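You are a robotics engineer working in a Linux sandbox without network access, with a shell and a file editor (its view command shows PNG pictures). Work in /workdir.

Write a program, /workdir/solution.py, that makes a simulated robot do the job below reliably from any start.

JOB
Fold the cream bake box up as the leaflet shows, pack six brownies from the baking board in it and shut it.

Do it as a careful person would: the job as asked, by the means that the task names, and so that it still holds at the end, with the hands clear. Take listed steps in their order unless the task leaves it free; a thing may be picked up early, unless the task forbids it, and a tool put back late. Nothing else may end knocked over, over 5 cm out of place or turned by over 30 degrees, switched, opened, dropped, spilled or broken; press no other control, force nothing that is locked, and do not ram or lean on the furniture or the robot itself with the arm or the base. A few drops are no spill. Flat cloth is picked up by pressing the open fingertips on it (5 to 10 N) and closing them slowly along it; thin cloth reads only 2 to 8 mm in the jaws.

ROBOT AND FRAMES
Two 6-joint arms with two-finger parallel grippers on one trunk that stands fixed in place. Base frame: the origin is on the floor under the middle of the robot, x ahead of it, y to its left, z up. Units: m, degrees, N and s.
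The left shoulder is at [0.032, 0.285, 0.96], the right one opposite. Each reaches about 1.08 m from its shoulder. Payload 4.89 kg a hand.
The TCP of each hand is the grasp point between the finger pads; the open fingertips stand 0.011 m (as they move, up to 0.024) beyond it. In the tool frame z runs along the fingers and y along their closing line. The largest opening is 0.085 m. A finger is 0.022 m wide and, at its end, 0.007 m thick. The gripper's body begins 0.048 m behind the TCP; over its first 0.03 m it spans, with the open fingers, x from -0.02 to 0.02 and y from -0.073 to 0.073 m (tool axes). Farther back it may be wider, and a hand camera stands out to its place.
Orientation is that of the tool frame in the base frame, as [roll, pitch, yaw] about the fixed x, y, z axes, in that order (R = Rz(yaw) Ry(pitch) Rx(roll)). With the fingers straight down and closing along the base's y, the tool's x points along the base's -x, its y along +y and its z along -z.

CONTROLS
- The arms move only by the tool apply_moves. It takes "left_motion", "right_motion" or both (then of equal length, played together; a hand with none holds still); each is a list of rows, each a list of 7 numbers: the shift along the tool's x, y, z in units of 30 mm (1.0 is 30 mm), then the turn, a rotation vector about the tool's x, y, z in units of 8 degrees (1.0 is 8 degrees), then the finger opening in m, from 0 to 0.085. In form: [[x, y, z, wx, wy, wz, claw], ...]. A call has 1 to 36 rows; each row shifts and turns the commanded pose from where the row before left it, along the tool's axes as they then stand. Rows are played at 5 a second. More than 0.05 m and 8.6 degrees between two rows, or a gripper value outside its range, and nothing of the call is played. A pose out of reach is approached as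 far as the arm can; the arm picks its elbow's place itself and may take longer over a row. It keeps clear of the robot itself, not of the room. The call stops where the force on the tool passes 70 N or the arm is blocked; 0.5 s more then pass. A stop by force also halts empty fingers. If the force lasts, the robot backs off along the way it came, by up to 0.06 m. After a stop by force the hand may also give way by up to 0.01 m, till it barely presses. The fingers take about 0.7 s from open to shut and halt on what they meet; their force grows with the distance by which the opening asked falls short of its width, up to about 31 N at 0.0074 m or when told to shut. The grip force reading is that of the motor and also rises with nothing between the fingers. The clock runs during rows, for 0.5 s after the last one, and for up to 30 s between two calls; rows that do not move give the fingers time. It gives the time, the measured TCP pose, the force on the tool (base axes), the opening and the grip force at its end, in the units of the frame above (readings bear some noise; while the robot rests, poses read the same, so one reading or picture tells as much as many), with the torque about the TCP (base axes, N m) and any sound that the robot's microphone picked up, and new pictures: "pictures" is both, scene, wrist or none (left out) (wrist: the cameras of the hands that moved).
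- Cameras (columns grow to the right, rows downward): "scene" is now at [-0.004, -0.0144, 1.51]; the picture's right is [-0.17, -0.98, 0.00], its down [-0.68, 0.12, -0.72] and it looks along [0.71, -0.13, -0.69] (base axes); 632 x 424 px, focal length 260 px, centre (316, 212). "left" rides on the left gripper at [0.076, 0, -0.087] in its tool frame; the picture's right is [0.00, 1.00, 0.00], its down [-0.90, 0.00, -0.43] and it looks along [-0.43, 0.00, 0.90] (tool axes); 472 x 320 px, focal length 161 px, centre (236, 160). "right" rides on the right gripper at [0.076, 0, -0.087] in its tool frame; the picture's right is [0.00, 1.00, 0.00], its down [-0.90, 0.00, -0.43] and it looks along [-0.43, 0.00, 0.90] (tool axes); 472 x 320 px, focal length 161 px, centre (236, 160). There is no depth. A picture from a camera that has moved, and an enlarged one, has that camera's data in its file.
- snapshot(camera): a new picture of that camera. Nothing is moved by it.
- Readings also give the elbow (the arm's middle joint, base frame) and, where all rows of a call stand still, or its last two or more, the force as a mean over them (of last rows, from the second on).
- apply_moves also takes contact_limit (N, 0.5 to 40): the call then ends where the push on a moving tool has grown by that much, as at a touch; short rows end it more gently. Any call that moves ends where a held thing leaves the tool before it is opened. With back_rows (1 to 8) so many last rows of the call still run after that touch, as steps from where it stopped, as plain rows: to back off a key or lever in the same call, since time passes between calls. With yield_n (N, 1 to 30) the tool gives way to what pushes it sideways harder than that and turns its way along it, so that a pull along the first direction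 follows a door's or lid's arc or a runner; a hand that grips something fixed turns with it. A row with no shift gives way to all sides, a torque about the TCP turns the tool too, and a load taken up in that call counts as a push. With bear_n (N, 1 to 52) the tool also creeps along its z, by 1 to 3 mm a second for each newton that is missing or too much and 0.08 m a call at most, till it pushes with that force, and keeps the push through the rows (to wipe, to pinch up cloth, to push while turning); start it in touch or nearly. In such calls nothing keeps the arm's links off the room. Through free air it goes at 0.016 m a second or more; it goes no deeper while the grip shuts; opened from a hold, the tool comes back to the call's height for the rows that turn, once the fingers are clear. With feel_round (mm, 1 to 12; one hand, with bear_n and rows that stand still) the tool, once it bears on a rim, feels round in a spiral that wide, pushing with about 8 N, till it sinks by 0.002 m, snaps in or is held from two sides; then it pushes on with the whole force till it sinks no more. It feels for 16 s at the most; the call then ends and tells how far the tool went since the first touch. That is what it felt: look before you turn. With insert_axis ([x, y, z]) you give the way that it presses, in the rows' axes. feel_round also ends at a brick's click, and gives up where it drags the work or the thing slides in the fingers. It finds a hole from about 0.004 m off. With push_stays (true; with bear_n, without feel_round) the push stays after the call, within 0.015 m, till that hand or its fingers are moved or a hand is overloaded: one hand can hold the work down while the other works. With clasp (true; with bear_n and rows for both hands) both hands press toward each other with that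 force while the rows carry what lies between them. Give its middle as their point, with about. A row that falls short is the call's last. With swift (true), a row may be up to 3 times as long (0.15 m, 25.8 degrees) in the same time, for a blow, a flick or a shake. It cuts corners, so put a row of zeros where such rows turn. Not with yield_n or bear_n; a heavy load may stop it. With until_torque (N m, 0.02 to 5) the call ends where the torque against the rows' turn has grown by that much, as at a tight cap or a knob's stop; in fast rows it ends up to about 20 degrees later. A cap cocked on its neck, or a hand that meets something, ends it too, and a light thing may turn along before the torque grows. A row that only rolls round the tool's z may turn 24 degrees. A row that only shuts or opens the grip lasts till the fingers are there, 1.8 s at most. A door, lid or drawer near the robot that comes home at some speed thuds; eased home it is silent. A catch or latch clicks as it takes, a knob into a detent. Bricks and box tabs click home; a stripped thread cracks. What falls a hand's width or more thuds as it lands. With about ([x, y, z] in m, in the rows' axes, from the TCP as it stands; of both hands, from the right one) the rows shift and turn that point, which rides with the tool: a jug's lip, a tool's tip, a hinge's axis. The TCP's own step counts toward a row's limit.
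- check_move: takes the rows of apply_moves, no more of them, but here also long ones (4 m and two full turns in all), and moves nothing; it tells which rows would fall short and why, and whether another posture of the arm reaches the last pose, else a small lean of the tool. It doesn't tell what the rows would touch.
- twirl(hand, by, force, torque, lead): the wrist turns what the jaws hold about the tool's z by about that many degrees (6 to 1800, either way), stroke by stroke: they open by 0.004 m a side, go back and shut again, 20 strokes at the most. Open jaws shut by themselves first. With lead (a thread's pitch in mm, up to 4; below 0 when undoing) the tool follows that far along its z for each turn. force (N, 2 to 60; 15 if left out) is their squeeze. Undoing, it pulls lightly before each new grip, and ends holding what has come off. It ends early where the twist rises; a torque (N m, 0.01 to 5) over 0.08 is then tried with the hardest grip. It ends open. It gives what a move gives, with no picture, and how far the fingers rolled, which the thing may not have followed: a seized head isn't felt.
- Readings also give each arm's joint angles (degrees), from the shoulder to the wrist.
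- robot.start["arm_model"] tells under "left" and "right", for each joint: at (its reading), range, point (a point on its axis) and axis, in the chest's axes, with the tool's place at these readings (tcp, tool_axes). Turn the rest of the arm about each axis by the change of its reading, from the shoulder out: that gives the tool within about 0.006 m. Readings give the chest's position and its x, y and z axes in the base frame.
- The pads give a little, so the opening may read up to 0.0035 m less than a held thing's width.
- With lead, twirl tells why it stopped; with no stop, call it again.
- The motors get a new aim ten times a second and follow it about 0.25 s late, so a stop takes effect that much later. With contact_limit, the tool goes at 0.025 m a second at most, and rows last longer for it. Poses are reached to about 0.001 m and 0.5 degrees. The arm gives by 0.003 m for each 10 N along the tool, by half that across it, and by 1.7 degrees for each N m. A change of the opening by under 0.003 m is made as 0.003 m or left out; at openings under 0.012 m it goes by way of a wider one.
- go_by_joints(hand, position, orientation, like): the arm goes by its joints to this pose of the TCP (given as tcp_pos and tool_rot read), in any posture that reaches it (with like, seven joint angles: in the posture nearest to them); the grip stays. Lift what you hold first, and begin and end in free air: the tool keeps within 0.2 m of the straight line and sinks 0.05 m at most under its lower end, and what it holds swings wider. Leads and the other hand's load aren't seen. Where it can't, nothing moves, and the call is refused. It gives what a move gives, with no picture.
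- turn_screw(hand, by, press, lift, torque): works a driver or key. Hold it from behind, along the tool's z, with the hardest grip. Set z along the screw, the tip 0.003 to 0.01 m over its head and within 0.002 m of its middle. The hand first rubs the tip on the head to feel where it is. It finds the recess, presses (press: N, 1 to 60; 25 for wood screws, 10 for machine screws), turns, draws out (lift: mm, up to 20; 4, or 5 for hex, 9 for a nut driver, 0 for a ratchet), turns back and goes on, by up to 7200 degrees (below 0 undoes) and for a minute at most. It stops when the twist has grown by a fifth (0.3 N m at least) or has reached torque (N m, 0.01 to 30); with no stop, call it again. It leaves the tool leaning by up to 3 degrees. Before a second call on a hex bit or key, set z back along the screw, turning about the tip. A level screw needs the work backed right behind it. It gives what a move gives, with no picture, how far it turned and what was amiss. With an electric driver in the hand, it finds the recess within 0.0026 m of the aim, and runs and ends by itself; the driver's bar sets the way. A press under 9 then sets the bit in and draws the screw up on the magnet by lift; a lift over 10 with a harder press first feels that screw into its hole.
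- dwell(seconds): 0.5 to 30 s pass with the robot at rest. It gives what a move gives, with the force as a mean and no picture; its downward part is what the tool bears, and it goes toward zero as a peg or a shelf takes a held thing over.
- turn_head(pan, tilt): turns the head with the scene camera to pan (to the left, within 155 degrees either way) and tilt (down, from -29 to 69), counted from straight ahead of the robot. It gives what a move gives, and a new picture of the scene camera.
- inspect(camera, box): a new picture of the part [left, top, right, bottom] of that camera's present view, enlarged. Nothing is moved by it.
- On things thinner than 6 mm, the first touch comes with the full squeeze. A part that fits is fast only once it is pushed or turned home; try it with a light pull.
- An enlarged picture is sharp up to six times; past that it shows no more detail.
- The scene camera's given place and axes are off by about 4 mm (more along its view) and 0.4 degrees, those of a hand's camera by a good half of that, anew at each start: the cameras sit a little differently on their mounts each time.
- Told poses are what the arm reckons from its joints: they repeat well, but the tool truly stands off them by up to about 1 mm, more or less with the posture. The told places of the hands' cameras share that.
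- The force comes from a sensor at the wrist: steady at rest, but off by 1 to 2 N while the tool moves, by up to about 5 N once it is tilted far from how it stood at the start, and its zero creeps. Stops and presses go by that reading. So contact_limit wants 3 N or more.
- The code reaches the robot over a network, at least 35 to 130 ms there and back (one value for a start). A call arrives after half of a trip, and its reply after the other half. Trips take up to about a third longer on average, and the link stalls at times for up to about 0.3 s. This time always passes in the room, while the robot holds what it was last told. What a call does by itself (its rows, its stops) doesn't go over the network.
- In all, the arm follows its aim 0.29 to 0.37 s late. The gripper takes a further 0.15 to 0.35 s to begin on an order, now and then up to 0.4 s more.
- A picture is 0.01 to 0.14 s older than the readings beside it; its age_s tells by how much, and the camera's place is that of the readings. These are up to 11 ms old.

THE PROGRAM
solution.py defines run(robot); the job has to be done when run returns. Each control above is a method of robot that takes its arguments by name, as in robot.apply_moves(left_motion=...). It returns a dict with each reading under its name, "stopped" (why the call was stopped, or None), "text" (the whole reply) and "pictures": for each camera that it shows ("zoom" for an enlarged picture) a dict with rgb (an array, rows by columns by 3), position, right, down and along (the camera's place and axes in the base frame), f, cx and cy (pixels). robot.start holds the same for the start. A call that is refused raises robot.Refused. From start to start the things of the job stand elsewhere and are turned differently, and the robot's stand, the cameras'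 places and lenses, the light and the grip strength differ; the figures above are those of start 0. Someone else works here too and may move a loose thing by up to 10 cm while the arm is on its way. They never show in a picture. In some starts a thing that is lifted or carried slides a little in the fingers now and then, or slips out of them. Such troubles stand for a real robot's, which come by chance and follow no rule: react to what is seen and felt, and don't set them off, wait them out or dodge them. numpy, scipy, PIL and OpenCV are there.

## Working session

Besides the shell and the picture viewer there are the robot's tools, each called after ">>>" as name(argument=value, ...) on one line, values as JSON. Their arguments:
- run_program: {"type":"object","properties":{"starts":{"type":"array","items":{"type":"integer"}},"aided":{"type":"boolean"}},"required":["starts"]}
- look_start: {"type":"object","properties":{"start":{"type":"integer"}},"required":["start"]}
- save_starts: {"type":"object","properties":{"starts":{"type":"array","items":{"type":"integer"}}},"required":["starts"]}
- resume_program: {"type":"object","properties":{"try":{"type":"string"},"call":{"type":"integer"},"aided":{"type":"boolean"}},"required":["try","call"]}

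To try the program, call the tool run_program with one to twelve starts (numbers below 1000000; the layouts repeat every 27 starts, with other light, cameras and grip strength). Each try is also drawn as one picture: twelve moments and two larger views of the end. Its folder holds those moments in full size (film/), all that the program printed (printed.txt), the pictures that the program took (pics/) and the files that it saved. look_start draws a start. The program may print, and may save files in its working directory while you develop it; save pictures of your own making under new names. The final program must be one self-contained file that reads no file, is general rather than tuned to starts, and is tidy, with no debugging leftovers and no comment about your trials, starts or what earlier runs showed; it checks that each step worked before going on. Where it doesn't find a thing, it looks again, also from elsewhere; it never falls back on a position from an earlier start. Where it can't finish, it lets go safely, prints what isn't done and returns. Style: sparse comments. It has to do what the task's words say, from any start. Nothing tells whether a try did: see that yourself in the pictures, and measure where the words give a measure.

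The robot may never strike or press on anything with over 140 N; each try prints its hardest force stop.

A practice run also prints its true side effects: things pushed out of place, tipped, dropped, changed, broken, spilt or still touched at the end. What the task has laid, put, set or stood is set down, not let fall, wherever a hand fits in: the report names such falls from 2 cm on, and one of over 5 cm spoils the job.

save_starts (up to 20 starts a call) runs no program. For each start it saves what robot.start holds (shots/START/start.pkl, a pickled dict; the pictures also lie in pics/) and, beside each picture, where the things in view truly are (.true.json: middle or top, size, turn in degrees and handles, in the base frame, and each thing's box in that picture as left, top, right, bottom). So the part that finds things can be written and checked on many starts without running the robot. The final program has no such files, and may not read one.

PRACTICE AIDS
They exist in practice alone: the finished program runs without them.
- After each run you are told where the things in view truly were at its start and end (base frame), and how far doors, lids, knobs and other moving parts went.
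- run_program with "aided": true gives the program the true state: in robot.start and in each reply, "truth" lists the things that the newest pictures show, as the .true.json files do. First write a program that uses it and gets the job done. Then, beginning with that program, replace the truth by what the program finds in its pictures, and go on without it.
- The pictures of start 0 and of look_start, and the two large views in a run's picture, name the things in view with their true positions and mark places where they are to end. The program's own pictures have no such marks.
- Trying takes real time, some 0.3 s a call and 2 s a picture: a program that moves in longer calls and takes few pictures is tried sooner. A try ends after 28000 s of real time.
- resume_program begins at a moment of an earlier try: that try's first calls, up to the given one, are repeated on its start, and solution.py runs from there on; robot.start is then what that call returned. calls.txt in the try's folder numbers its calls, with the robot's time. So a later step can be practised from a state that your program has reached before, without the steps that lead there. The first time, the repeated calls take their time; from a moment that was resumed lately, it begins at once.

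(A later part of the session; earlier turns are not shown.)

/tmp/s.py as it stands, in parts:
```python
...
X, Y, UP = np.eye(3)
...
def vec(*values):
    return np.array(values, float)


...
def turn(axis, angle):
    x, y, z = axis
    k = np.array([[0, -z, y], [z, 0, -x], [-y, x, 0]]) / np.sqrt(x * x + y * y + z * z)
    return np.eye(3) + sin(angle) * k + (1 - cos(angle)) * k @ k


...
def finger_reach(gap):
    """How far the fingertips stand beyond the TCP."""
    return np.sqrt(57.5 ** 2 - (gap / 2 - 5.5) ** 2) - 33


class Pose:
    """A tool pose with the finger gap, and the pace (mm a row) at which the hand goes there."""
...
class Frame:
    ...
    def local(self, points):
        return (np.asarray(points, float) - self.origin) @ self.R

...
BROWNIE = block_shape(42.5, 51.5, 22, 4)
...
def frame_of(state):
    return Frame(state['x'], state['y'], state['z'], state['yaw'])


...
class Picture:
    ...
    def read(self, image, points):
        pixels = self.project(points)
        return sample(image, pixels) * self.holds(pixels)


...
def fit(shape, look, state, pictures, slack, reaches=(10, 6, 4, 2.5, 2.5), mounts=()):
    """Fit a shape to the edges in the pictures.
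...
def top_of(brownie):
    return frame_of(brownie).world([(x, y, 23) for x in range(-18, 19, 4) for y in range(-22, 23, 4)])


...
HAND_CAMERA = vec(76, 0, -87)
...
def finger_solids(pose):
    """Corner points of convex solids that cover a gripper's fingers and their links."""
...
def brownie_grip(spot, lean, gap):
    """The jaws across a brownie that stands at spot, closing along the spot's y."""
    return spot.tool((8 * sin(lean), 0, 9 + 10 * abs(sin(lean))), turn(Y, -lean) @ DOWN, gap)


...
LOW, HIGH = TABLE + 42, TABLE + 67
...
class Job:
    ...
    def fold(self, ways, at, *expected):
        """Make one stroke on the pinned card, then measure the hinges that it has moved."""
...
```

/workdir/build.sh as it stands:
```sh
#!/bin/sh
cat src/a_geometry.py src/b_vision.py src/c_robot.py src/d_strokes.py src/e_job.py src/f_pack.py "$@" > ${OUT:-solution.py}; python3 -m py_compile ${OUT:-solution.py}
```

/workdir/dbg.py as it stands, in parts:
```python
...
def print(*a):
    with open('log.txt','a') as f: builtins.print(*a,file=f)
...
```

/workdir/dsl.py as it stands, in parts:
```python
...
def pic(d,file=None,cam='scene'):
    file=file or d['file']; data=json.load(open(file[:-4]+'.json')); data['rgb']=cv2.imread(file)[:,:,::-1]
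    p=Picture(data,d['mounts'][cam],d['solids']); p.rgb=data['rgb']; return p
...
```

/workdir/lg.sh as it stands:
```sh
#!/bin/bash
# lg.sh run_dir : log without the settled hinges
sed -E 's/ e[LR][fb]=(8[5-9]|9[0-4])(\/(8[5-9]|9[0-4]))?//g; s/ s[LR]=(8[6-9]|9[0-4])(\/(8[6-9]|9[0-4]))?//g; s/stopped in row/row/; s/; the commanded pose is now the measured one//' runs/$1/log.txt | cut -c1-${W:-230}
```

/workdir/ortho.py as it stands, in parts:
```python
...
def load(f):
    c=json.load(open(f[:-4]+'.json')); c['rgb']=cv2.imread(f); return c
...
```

View /workdir/pics/m.png

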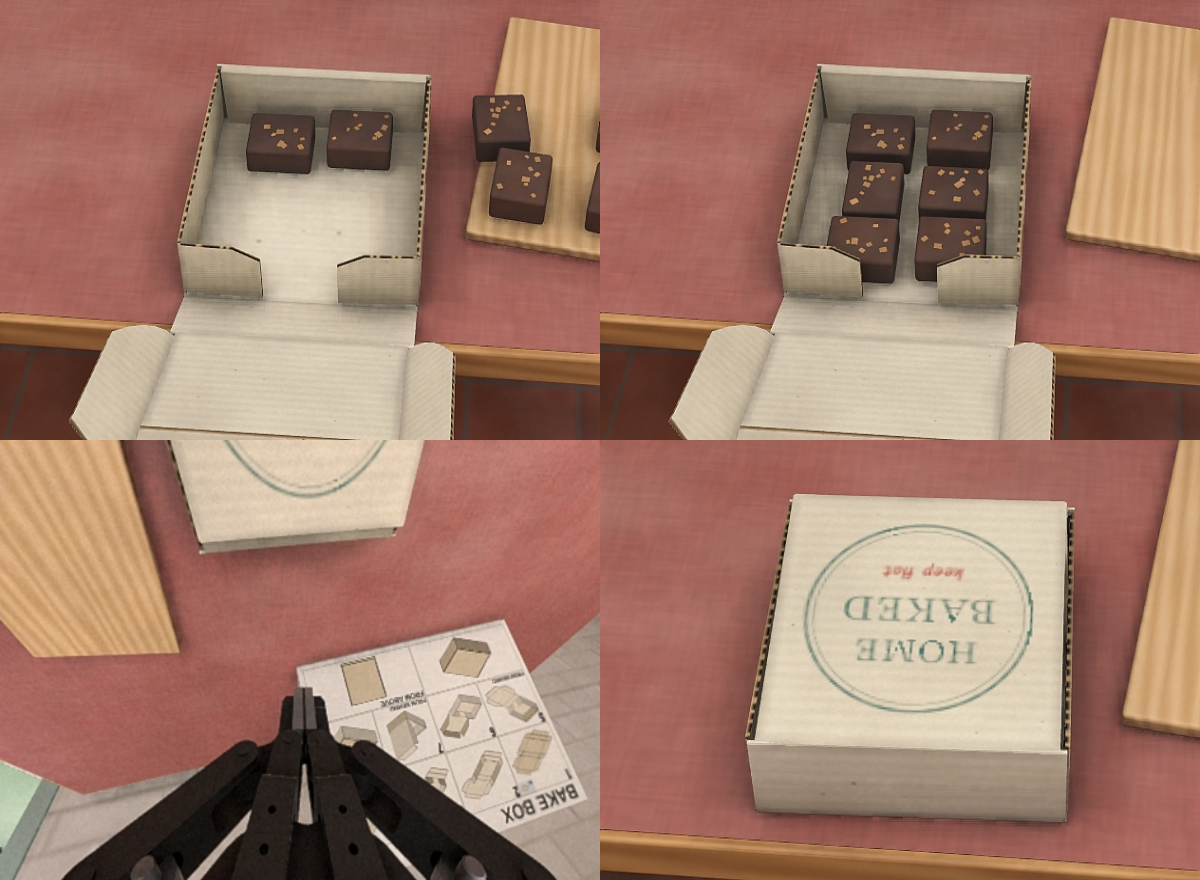

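```bash
cd /workdir && for s in 13 16 21 24; do echo "=== $s"; W=150 bash lg.sh 044_start$s | sed -n '/== 7/,/== 8/p' | grep -E "pack_one|! |trying" | cut -c1-90; W=150 bash lg.sh 044_start$s | grep "out=" | tail -1; done; for d in runs/044_start*; do echo -n "$d "; W=150 bash lg.sh ${d#runs/} | sed -n '/== 8/,$p' | grep look | tail -2 | cut -c12-110 | tr '\n' '|'; echo; done
```

```text
=== 13
   #234 ! row 2 (left hand): left
   #261 ! row 15 (right hand): left
  #263 pack_one d=(-0.7,-2.0,0) sup=0.41 err=(-1.9,-2.0,z3,0)
   #266 ! row 7 (right hand): the force on the tool changed by as much as was asked; the c
  #281 pack_one d=(1.6,2.7,-0) sup=0.80 err=(1.4,2.6,z-1,-0)
  #299 pack_one d=(3.1,-0.7,0) sup=0.75 err=(2.0,-0.8,z-2,-0)
  #317 pack_one d=(1.7,3.2,-0) sup=0.74 err=(-0.5,3.2,z0,-0)
  #345 pack_one d=(0.6,-0.8,0) sup=0.55 err=(-0.6,-1.8,z0,1)
  #363 pack_one d=(0.1,2.1,-0) sup=0.45 err=(-1.1,2.1,z0,1)
  #371 t=708 out=0 in (33,-53)0 (-32,-52)0 (32,-1)0 (-33,-0)0 (32,52)0 (-33,52)0 true (-32,-53) (35,51) (-33,51)
=== 16
   #242 ! row 2 (left hand): left
  #270 pack_one d=(0.0,-1.6,0) sup=0.56 err=(1.2,-2.5,z0,0)
  #288 pack_one d=(0.3,-1.8,0) sup=0.84 err=(1.6,-1.7,z0,0)
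  #306 pack_one d=(2.5,-2.8,0) sup=0.84 err=(1.7,-1.7,z0,0)
   #323 ! row 10 (right hand): left
  #325 pack_one None err=(-50.7,0.0,z64,0)
packing: the brownie is not in the fingers; trying again
   #341 ! row 2 (right hand): left
  #343 pack_one d=(1.9,2.6,-0) sup=0.82 err=(0.8,2.2,z1,0)
  #361 pack_one d=(-0.3,-1.3,0) sup=0.76 err=(1.3,-1.9,z-1,0)
  #379 pack_one d=(0.2,3.6,-0) sup=0.85 err=(2.1,2.0,z-1,0)
  #387 t=777 out=0 in (32,-52)0 (-32,-53)0 (32,-0)0 (-32,-0)0 (33,51)0 (-32,52)0 true (-32,-2) (-32,53)
=== 21
   #238 ! row 2 (left hand): left
  #266 pack_one d=(0.6,5.4,-0) sup=0.77 err=(0.4,2.4,z0,0)
   #283 ! row 3 (right hand): left
  #285 pack_one None err=(-0.9,-67.9,z64,-1)
packing: the brownie is not in the fingers; trying again
  #302 pack_one d=(-1.5,-1.6,-0) sup=0.90 err=(0.9,-1.5,z0,0)
  #320 pack_one d=(-1.2,-2.0,0) sup=0.52 err=(-0.1,-2.3,z1,0)
   #337 ! row 4 (right hand): left
  #339 pack_one None err=(-50.7,0.7,z64,0)
packing: the brownie is not in the fingers; trying again
  #356 pack_one d=(-1.6,2.8,-0) sup=0.88 err=(1.0,2.5,z0,0)
   #373 ! row 1 (right hand): left
  #375 pack_one d=(-1.4,-1.1,0) sup=0.74 err=(1.0,-1.8,z0,0)
   #392 ! row 1 (right hand): left
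  #394 pack_one d=(1.4,3.0,-0) sup=0.82 err=(1.0,2.3,z-1,0)
  #402 t=757 out=0 in (32,-52)0 (-32,-53)0 (32,-0)0 (-32,-1)0 (32,52)0 (-32,52)0 true (35,-52) (-33,-51) (34,54) (-33,51)
=== 24
   #234 ! row 2 (left hand): left
  #262 pack_one d=(-2.6,-1.5,0) sup=0.47 err=(-0.8,-1.7,z2,0)
   #278 ! row 2 (right hand): left
  #281 pack_one d=(-1.0,-1.5,0) sup=0.83 err=(-0.1,-1.6,z0,0)
  #299 pack_one d=(-0.3,-0.9,0) sup=0.82 err=(0.5,-2.1,z0,0)
   #316 ! row 4 (right hand): left
  #318 pack_one None err=(-51.1,-0.2,z64,0)
packing: the brownie is not in the fingers; trying again
  #335 pack_one d=(-0.3,2.3,0) sup=0.83 err=(1.4,3.0,z-1,0)
  #353 pack_one d=(-1.2,-2.5,0) sup=0.84 err=(0.5,-1.8,z0,0)
  #371 pack_one d=(0.6,1.4,0) sup=0.74 err=(1.3,3.1,z-2,0)
  #379 t=750 out=0 in (32,-53)0 (-32,-52)0 (32,-0)0 (-32,-0)0 (32,51)0 (-32,52)0 true (35,1) (-33,1) (34,52) (-34,53)
runs/044_start10 0 look e=(0.3,-0.7,0.2) sup=0.82 back=90 lid=86/92 flap=110/89 wL=95/88 wR=73/88|9 look130  sup=0.96 back=91 lid=86 flap=110 wL=95 wR=95|
runs/044_start13 8 look e=(-0.8,0.2,-0.2) sup=0.81 back=88 lid=88/92 flap=110/89 wL=77/88 sR=95 wR=95|7 look130  sup=0.96 back=89 lid=87 flap=110 wL=77 wR=95|
runs/044_start15 
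runs/044_start16 3 look  sup=0.95 back=91 lid=59 flap=97 wL=86 wR=95|5 look e=(-1.3,-1.2,0.1) sup=0.84 inner=90/86 back=90 lid=87/92 flap=110/91 wL=77/88 wR=95|
runs/044_start18 2 look e=(-0.6,-1.5,0.2) sup=0.78 back=90 lid=87/92 flap=106/89 wL=95/88 eLb=84 wR=73/88|1 look130  sup=0.97 back=90 lid=86 flap=106 wL=95 wR=95|
runs/044_start19 4 look  sup=0.95 back=92 lid=60 flap=95 wL=91 wR=95|5 look e=(-0.5,0.1,0.0) sup=0.87 back=91 lid=86/92 flap=110/89 wL=73/88 wR=95/88|
runs/044_start20 
runs/044_start21 9 look e=(1.2,4.1,-0.1) sup=0.77 back=92 lid=85/92 flap=65/90 wL=68/88 wR=95/88|8 look130  sup=0.98 back=90 lid=87 flap=110 wL=95 wR=95|
runs/044_start23 1 look  sup=0.95 back=91 lid=59 flap=94 wL=91 wR=95|2 look e=(-0.4,-0.0,0.3) sup=0.87 back=91 lid=86/92 flap=106/91 wL=90/88 wR=95/88|
runs/044_start24 5 look e=(0.2,3.6,-0.0) sup=0.79 back=92 lid=85/91 flap=63/89 wL=90/88 wR=95/88|4 look130  sup=0.90 back=92 lid=85 flap=110 wL=73 wR=95|
runs/044_start25 
runs/044_start26 4 look  sup=0.91 back=92 lid=59 flap=91 wL=77 wR=95|8 look e=(0.3,2.1,0.1) sup=0.84 back=93 lid=81/86 flap=68/94 wL=78/88 wR=95|
```

```bash
cd /workdir && W=130 bash lg.sh 044_start20 | sed -n '/== 5/,$p' | awk '!/check/ || (c++<1)' | head -30; grep check runs/044_start20/log.txt | head -20 | sed -E 's/row ([0-9]+)[0-9, ]*/row \1../' | cut -c1-100 | uniq -c -f2 | head -20; grep "'k': 6" runs/044_start20/states.txt | cut -c1-120; grep -o "'table': [^]]*]" runs/044_start20/states.txt | tail -1; cat dsl.py; sed -n 1,200p dry.py
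```

```text
== 5 fold_lid_flaps #170 t=381 real=581
  #177 t=389 here e=(-0.7,-0.8,-0.0) sup=0.98 d=0.6
  #183 t=404 look  sup=0.92
  #188 t=410 here e=(-0.5,0.9,0.1) sup=0.91 d=0.4
  #191 t=415 here e=(-0.6,1.0,0.1) sup=0.92 d=0.4
  #197 t=436 look e=(-0.3,1.2,0.0) sup=0.92 flap=92/87
  #203 t=452 look e=(-0.1,1.0,0.1) sup=0.92 flap=91/87 wL=39/39
   #204 ! row 2 (left hand): left
  #210 t=465 here e=(-0.3,1.0,0.1) sup=0.94 d=1.5
  #213 t=470 here e=(-0.2,1.1,0.1) sup=0.91 d=1.5
  #218 t=483 look e=(-0.9,0.9,0.0) sup=0.93 flap=92/87 wL=39/39 wR=40/41
== 6 raise_lid #218 t=483 real=726
   #219 ! row 2 (right hand): left
   #222 check right hand would fall short: row 11, 12, 13, 14, 15, 16, 17, 18, 19, 20, 21, 22, 23, 24, 25, 26, 27, 28, 29, 30, 31,
raising the lid: the place is out of reach; trying again
  #239 t=493 look  sup=0.92 flap=91/87 wL=39 wR=40/41
raising the lid: the place is out of reach; trying again
  #258 t=498 look  sup=0.92 flap=91/87 wL=39 wR=40/41
raising the lid: the place is out of reach; trying again
  #277 t=502 look  sup=0.93 flap=91/87 wL=39 wR=40/41
raising the lid: the place is out of reach; trying again
  #296 t=506 look  sup=0.93 flap=91/87 wL=39 wR=40/41
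STOP raise_lid Trouble('raising the lid did not work')
== end #297 t=508 real=782
      1    #222 check right hand would fall short: row 11..(row 11: the arm would meet the other arm;
      1    #223 check right hand would fall short: row 12..(row 12: the arm would meet the other arm; sho
      1    #224 check right hand would fall short: row 12..(row 12: the arm would meet the other arm; short 
      1    #225 check right hand would fall short: row 11..(row 11: the arm would meet the other 
      1    #226 check right hand would fall short: row 11..(row 11: the arm would meet the other arm;
      1    #227 check right hand would fall short: row 12..(row 12: the arm would meet the other arm; sho
      1    #228 check right hand would fall short: row 12..(row 12: the arm would meet the other arm; short 
      1    #229 check right hand would fall short: row 11..(row 11: the arm would meet the other 
      2    #230 check right hand would fall short: row 10..(row 10: the arm would meet th
      1    #232 check right hand would fall short: row 11..(row 11: the arm would meet the other arm;
      1    #233 check right hand would fall short: row 5..(row 5: the arm would me
      2    #234 check right hand would fall short: row 10..(row 10: the arm would meet th
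      1    #236 check right hand would fall short: row 11..(row 11: the arm would meet the other arm;
      1    #237 check right hand would fall short: row 5..(row 5: the arm would me
      1    #241 check right hand would fall short: row 11..(row 11: the arm would meet the other arm;
      1    #242 check right hand would fall short: row 12..(row 12: the arm would meet the other arm; sho
      1    #243 check right hand would fall short: row 12..(row 12: the arm would meet the other arm; short 
      1    #244 check right hand would fall short: row 11..(row 11: the arm would meet the other 
{'k': 6, 'n': 218, 'box': {'x': 858.95, 'y': 238.37, 'z': 740.0, 'yaw': 89.4, 'front': 90.0, 'top': 90.0, 'inner': 90.0,
'table': [616.1060299932998, 40.04885395652482, 740.0, 0.17379310344827759]
import sys,os,pickle,json,glob,time
os.system(f'OUT=/tmp/s{os.getpid()}.py sh build.sh'); exec(open(f'/tmp/s{os.getpid()}.py').read()); os.remove(f'/tmp/s{os.getpid()}.py')
np.set_printoptions(suppress=True,precision=2,linewidth=200,legacy='1.25')
def looks(pat='*'): return [d for f in sorted(glob.glob(f'ds/{pat}.pkl')) for d in pickle.load(open(f,'rb'))]
def pic(d,file=None,cam='scene'):
    file=file or d['file']; data=json.load(open(file[:-4]+'.json')); data['rgb']=cv2.imread(file)[:,:,::-1]
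    p=Picture(data,d['mounts'][cam],d['solids']); p.rgb=data['rgb']; return p
def short(h): return h if isinstance(h,str) else h[0][0]+'LR'[h[1]>0]+('' if len(h)<3 else 'fb'[h[2]>0])
import pickle,sys,os,time,traceback
os.system('OUT=/tmp/s.py sh build.sh'); exec(open('/tmp/s.py').read())
np.set_printoptions(suppress=True,precision=1,linewidth=200)
L=pickle.load(open('layouts.pkl','rb'))
def solve(arm,q,pose,lim):
    for _ in range(20):
        p,R,P,W=arm.forward(q); e=np.r_[(pose.p-p)/300,Rotation.from_matrix(pose.R@R.T).as_rotvec()]
        if np.abs(e).max()<1e-3: return q
        J=np.vstack([np.cross(W,p-P).T/300,W.T]); d=J.T@np.linalg.solve(J@J.T+1e-5*np.eye(6),e)
        q=np.clip(q+np.degrees(d)*min(1,.4/np.abs(d).max()),*lim.T)
def segdist(a,b,c,d):
    t=np.linspace(0,1,7)[:,None]; return np.linalg.norm((a+(b-a)*t)[:,None]-(c+(d-c)*t),axis=-1).min()
class Fake:
    class Refused(Exception): pass
    def __init__(s,k):
        r=pickle.load(open(f'shots/{k}/start.pkl','rb')); r.pop('pictures'); s.start=r; s.r=dict(r); s.t=0; s.notes={}; s.stage=''
        s.arm={h:Arm(r['arm_model'][h],r['chest position']) for h in HANDS}
        s.lim={h:np.array(r['arm_model'][h]['range'])[JOINTS]+np.outer([2,2,8,2,2,2],[1,-1]) for h in HANDS}
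        s.q={h:vec(*r[h+'_joint angles'])[JOINTS] for h in HANDS}
        s.pose={h:Pose(vec(*r[h+'_tcp_pos'])*1000,Rotation.from_euler('xyz',r[h+'_tool_rot'],degrees=True).as_matrix(),85) for h in HANDS}
    def dwell(s,seconds): s.t+=seconds
    def check_move(s,**k): return {'text':'ok'}
    def note(s,k,v):
        k=(s.stage,k); s.notes[k]=min(s.notes.get(k,1e9),v)
    def limbs(s,h):
        P=s.arm[h].forward(s.q[h])[2]; q=s.pose[h]; a=q.p+np.array([(0,0,-100),(30,0,-95),(85,0,-100),(0,0,5),(0,0,-40),(0,-45,-65),(0,45,-65)])@q.R.T
        return [(P[2],P[3],45),(P[3],P[4],52),(P[4],P[5],52),(P[5],a[0],42),(a[1],a[2],22),(a[3],a[4],14),(a[5],a[6],25)]
    def apply_moves(s,left_motion=None,right_motion=None,contact_limit=None):
        M={h:m for h,m in((LEFT,left_motion),(RIGHT,right_motion)) if m}; n=len(list(M.values())[0]); s.t+=.5
        for i in range(n):
            dt=.2
            for h,m in M.items():
                row=vec(*m[i]); a=s.pose[h]
                assert np.linalg.norm(row[:3])*30<=50 and np.linalg.norm(row[3:6])*8<=8.6 and 0<=row[6]<=.085,row
                if np.abs(row[:6]).max()<1e-6 and abs(row[6]*1000-a.gap)>1: dt=1.0
                if contact_limit: dt=max(dt,np.linalg.norm(row[:3])*30/25)
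                s.pose[h]=b=Pose(a.p+a.R@row[:3]*30,a.R@Rotation.from_rotvec(row[3:6]*8,degrees=True).as_matrix(),row[6]*1000)
                q=solve(s.arm[h],s.q[h],b,s.lim[h])
                if q is None: raise RuntimeError(f'IK {h} {b.p} {s.q[h]}')
                s.q[h]=q
            s.t+=dt
            if i%2==0 or i==n-1:
                A,B=s.limbs(LEFT),s.limbs(RIGHT)
                if np.linalg.norm(s.pose[LEFT].p-s.pose[RIGHT].p)<600: s.note('arms',min(segdist(a,b,c,d)-r-t for a,b,r in A for c,d,t in B))
                for h in M:
                    if s.pose[h].p[2]<900 and s.stage!='pack':
                        pts=np.vstack(finger_solids(s.pose[h])); low=pts[pts[:,2]<TABLE+36]
                        if len(low): s.note('goods',min(gap_to(low,b,(43,52)) for b in s.job.brownies or [s.job.board]))
                    for a,b,r in (A if h==LEFT else B)[1:5]:
                        for p in(a,b):
                            if s.job.table and r==52: u=s.job.table.local(p); s.note('table',np.hypot(min(u[0],0),max(u[2],0))-70)
                            if s.job.table and p[2]-r<TABLE+300: s.note('leaflet',385+.3*(p[2]-TABLE)-s.job.table.local(p)[0]-r)
        for h in M:
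            b=s.pose[h]; s.r.update({h+'_tcp_pos':list(b.p/1000),h+'_tool_rot':list(Rotation.from_matrix(b.R).as_euler('xyz',degrees=True)),h+'_finger_gap':max(b.gap,3)/1000,
              h+'_wrist_force':[0,0,30.*(b.p[2]<TABLE+14 or s.stage=="shut" and b.p[2]<TABLE+64)],h+'_joint angles':list(np.insert(s.q[h],2,0))})
        s.r.update(stopped=None,text='heard: click' if s.stage=='seat_front' else ''); return dict(s.r)
class Dry(Job):
    def look(s):
        s.looks+=1
        if s.close: s.used.append('v%d'%len(s.from_above(s.close,220)))
        s.close=None
    def box_in_place(s): s.looks+=1; return True
    def find_goods(s): s.park(); s.looks+=2
    def count_brownies(s): s.find_goods()
    def pack_one(s,b):
        w=s.packing_way(b)
        if not w: raise RuntimeError(f"no way for {b['x']:.0f},{b['y']:.0f},{b['yaw']:.0f} packed {len(s.packed)}")
        n=len(s.used); super().pack_one(b); e=s.frame.local(w[2].origin); s.used[n:]=[f'{w[0][0]}{w[3]:.0f}'+'*'*(w[4]<50)+f'({e[0]:.0f},{e[1]:.0f})']
        s.brownies.remove(b); pass
    def survey(s):
        l=s.layout; s.looks=0
        s.hands.go({h:[REST[h]] for h in HANDS}); s.hands.rest_joints={h:s.hands.joints(h) for h in HANDS}
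        s.box.update(l['box']); s.board=l['board']; s.brownies=[dict(b) for b in l['brownies']]; E=Frame(*l['edge']); s.table=E.child(0,E.local((600,40,TABLE))[1],0)
        s.eyes.snap=lambda h:1
    def reach(s,ways):
        n=[0]
        def count():
            for w in ways: n[0]+=1; yield w
        h,st=super().reach(count()); s.used.append(h[0]+(str(n[0]-1) if n[0]>1 else '')); return h,st
    def station(s,*a):
        f=super().station(*a); s.used.append('@%.0f'%s.table.local(f.origin)[1]); return f
def fit_brownie(b,*a): return b
settle_brownie=fit_brownie
def one(k,du=0):
    r=Fake(k); j=r.job=Dry(r); j.layout=l=L[k]; l['edge']=(l['edge'][0] if k==14 else (616 if l['edge'][0]<635 else 666)+du,*l['edge'][1:3],round(l['edge'][3]/45)*45); t0=time.time(); out=[]
    for name in 'survey fold_sides fold_ears fold_front seat_front fold_lid_flaps raise_lid pack shut'.split():
        r.stage=name; j.used=[]
        try: getattr(j,name)()
        except Exception as e:
            out.append(' '.join(j.used)+f' FAIL {name}: {e!r}')
            if not isinstance(e,(Trouble,RuntimeError)): traceback.print_exc()
            break
        out.append(' '.join(j.used))
    print(k,'|'.join(out),f't={r.t:.0f} looks={j.looks} cpu={time.time()-t0:.0f}',' '.join(f'{a[-5:]}:{b}{v:.0f}' for (a,b),v in r.notes.items() if v<(-15 if b in('arms','leaflet') else 8)),flush=True)
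if __name__=='__main__':
    from multiprocessing import Pool
    Pool(2).map(one,[int(a) for a in sys.argv[1:]] or range(27),1)
```

```bash
cd /workdir
for s in 16 21 24 26; do grep -A3 "not in the fingers" runs/044_start$s/log.txt | grep "out=" | cut -c1-100; done; ls runs/044_start16/pics | sed -n '/zoom.png/p' | tr '\n' ' ' | tail -c 420; echo; head -3 runs/044_start16/calls.txt | cut -c1-200; sed -n 323,331p runs/044_start16/calls.txt | cut -c1-120
```

```text
  #332 t=691 out=3 in (32,-52)0 (-32,-53)0 (32,-0)0 true (-33,-51) (32,0)
  #292 t=591 out=5 in (32,-52)0 true (35,-52)
  #346 t=672 out=3 in (32,-52)0 (-32,-53)0 (32,-0)0 true (35,-52) (-33,-51) (33,1)
  #325 t=665 out=3 in (32,-53)0 (-32,-52)0 (32,-0)0 true (34,1) (-32,-51)
png 290_zoom.png 296_zoom.png 299_zoom.png 300_zoom.png 311_zoom.png 317_zoom.png 318_zoom.png 329_zoom.png 335_zoom.png 336_zoom.png 347_zoom.png 353_zoom.png 354_zoom.png 368_zoom.png 371_zoom.png 372_zoom.png 384_zoom.png 390_zoom.png 391_zoom.png 402_zoom.png 408_zoom.png 409_zoom.png 420_zoom.png 426_zoom.png 427_zoom.png 432_zoom.png 435_zoom.png 441_zoom.png 450_zoom.png 454_zoom.png 458_zoom.png 473_zoom.png 
1 2.4 s apply_moves
2 2.5 s snapshot
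3 3.4 s inspect
323 680.8 s apply_moves
324 683.4 s apply_moves
325 683.5 s snapshot
326 685.3 s apply_moves
327 689.7 s apply_moves
328 689.8 s inspect
329 691.0 s apply_moves
330 691.2 s snapshot
331 691.6 s inspect
```

```bash
cd /workdir && cat > pn.py <<'EOF'
import glob,re,os
def picmap(run):
    """call number -> picture file"""
    calls=[l.split() for l in open(f'runs/{run}/calls.txt')]
    ns=[int(c[0]) for c in calls if c[3] in('snapshot','inspect','turn_head')]
    fs=sorted(f for f in glob.glob(f'runs/{run}/pics/*.png') if not os.path.basename(f).startswith('000'))
    assert len(ns)==len(fs),(len(ns),len(fs))
    return dict(zip(ns,fs))
EOF
python3 - <<'EOF'
from pn import *
import cv2,numpy as np
fs=[]
for run,n in (('044_start16',331),('044_start21',291),('044_start21',345),('044_start24',324),('044_start26',357),('044_start26',350)):
    fs.append(picmap(run)[n])
ims=[cv2.resize(cv2.imread(f),(460,330)) for f in fs]
cv2.imwrite('pics/m.png',np.vstack([np.hstack(ims[:3]),np.hstack(ims[3:])]))
EOF
```

```text
(no output)
```

View /workdir/pics/m.png

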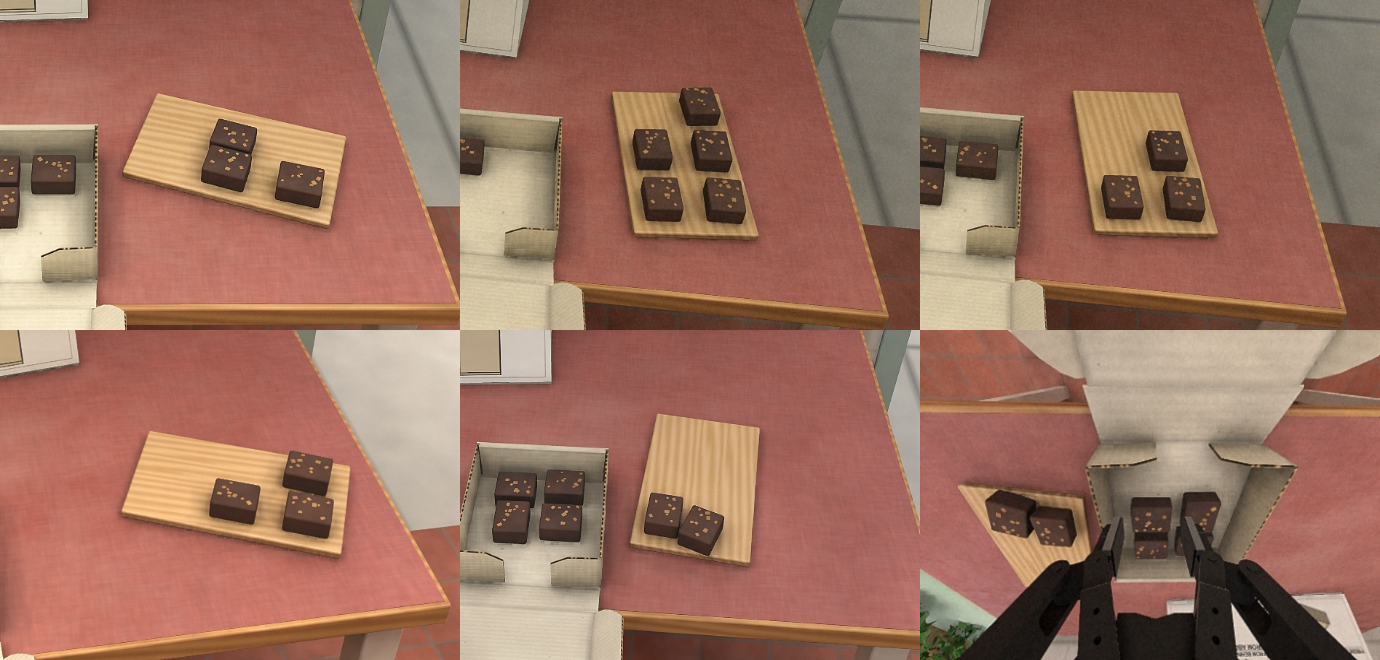

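```bash
cd /workdir && cat > /tmp/h.py <<'EOF'
exec(open('dsl.py').read())
from pn import *
import re
rows=[]
for d in sorted(glob.glob('runs/04[34]_start*')):
    run=d[5:]; log=open(d+'/log.txt').read()
    ns=re.findall(r'#(\d+) pack_one (\S+).*?z(-?\d+),',log)
    if not ns: continue
    pm=picmap(run); R=eval(open(d+'/states.txt').read().strip().split('\n')[-1])
    for n,dd,z in ns:
        f=pm[int(n)]; cam=f.split('_')[-1][:-4]; data=json.load(open(f[:-4]+'.json'))
        A=np.column_stack([data['right'],data['down'],data['along']])
        T=np.column_stack([(0,1,0),(-.9,0,-.43),(-.43,0,.9)]); T=Rotation.from_matrix(T).as_matrix()
        Rt=A@T.T; p=vec(*data['position'])*1000-Rt@HAND_CAMERA
        pose=Pose(p,Rt,47.5); P=pic({'mounts':{k:np.array(v) for k,v in R['mounts'].items()},'solids':finger_solids(pose)},f,cam)
        tip=p+Rt[:,2]*finger_reach(47.5); yaw=np.degrees(np.arctan2(Rt[1,1],Rt[0,1]))-90
        lean=np.degrees(np.arcsin(-(turn(UP,yaw)[:,0]@Rt[:,2]))); 
        g=brownie_grip(Frame(0,0,HIGH,yaw),lean,47.5)
        if np.abs(g.R-Rt).max()>.1: g=brownie_grip(Frame(0,0,HIGH,yaw),-lean,47.5)
        guess={'x':p[0]-g.p[0],'y':p[1]-g.p[1],'z':HIGH,'yaw':yaw}
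        b0=P.read(P.brown,top_of(guess)).mean()
        s,sup=fit(BROWNIE,brownie_look,guess,[P],{'x':5,'y':5,'z':6,'yaw':1},(7,5,3,2.5))
        e=frame_of(guess).local(frame_of(s).origin)
        rows.append((int(z),round(b0,2),round(P.read(P.brown,top_of(s)).mean(),2),round(sup,2),e.round(1).tolist(),run,n))
pos=[r for r in rows if abs(r[0])<4]
print(len(pos),np.percentile([r[1:4] for r in pos],[0,5,50],axis=0),np.percentile([r[4] for r in pos],[0,5,50,95,100],axis=0))
for r in rows:
    if abs(r[0])>=4 or r[1]<.6: print(r)
EOF
OMP_NUM_THREADS=1 python3 /tmp/h.py
```

```text
96 [[0.54 0.62 0.35]
 [0.64 0.74 0.53]
 [0.81 0.83 0.81]] [[-4.7  -6.2  -6.5 ]
 [-0.03 -2.75 -5.1 ]
 [ 2.7   0.9  -2.7 ]
 [ 4.7   2.9  -0.67]
 [ 5.6   3.3   1.4 ]]
(0, 0.55, 0.62, 0.56, [1.8, -0.7, -3.1], '043_start1', '254')
(8, 0.5, 0.92, 0.88, [0.7, 2.3, -11.5], '043_start11', '308')
(0, 0.54, 0.73, 0.63, [-2.6, 0.9, -5.1], '043_start14', '268')
(6, 0.66, 0.89, 0.62, [1.5, -3.4, -7.6], '043_start14', '305')
(-4, 0.87, 0.87, 0.88, [2.3, -0.9, 0.9], '043_start6', '306')
(2, 0.56, 0.77, 0.94, [0.5, -0.0, -6.5], '043_start9', '256')
(2, 0.55, 0.73, 0.79, [-0.0, 1.4, -5.6], '043_start9', '274')
(64, 0.24, 0.17, 0.34, [2.1, 0.6, 2.5], '044_start16', '325')
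(64, 0.0, 0.0, 0, [-0.5, 1.3, -0.0], '044_start21', '285')
(64, 0.23, 0.18, 0.32, [2.1, 1.3, 2.7], '044_start21', '339')
(64, 0.24, 0.18, 0.31, [1.4, 1.3, 2.0], '044_start24', '318')
(12, 0.38, 0.66, 0.55, [-1.0, 3.9, -8.1], '044_start26', '295')
(64, 0.58, 0.54, 0.53, [-1.5, 0.8, 3.6], '044_start26', '350')
(6, 0.75, 0.86, 0.83, [-0.3, -0.5, -8.3], '044_start26', '388')
```

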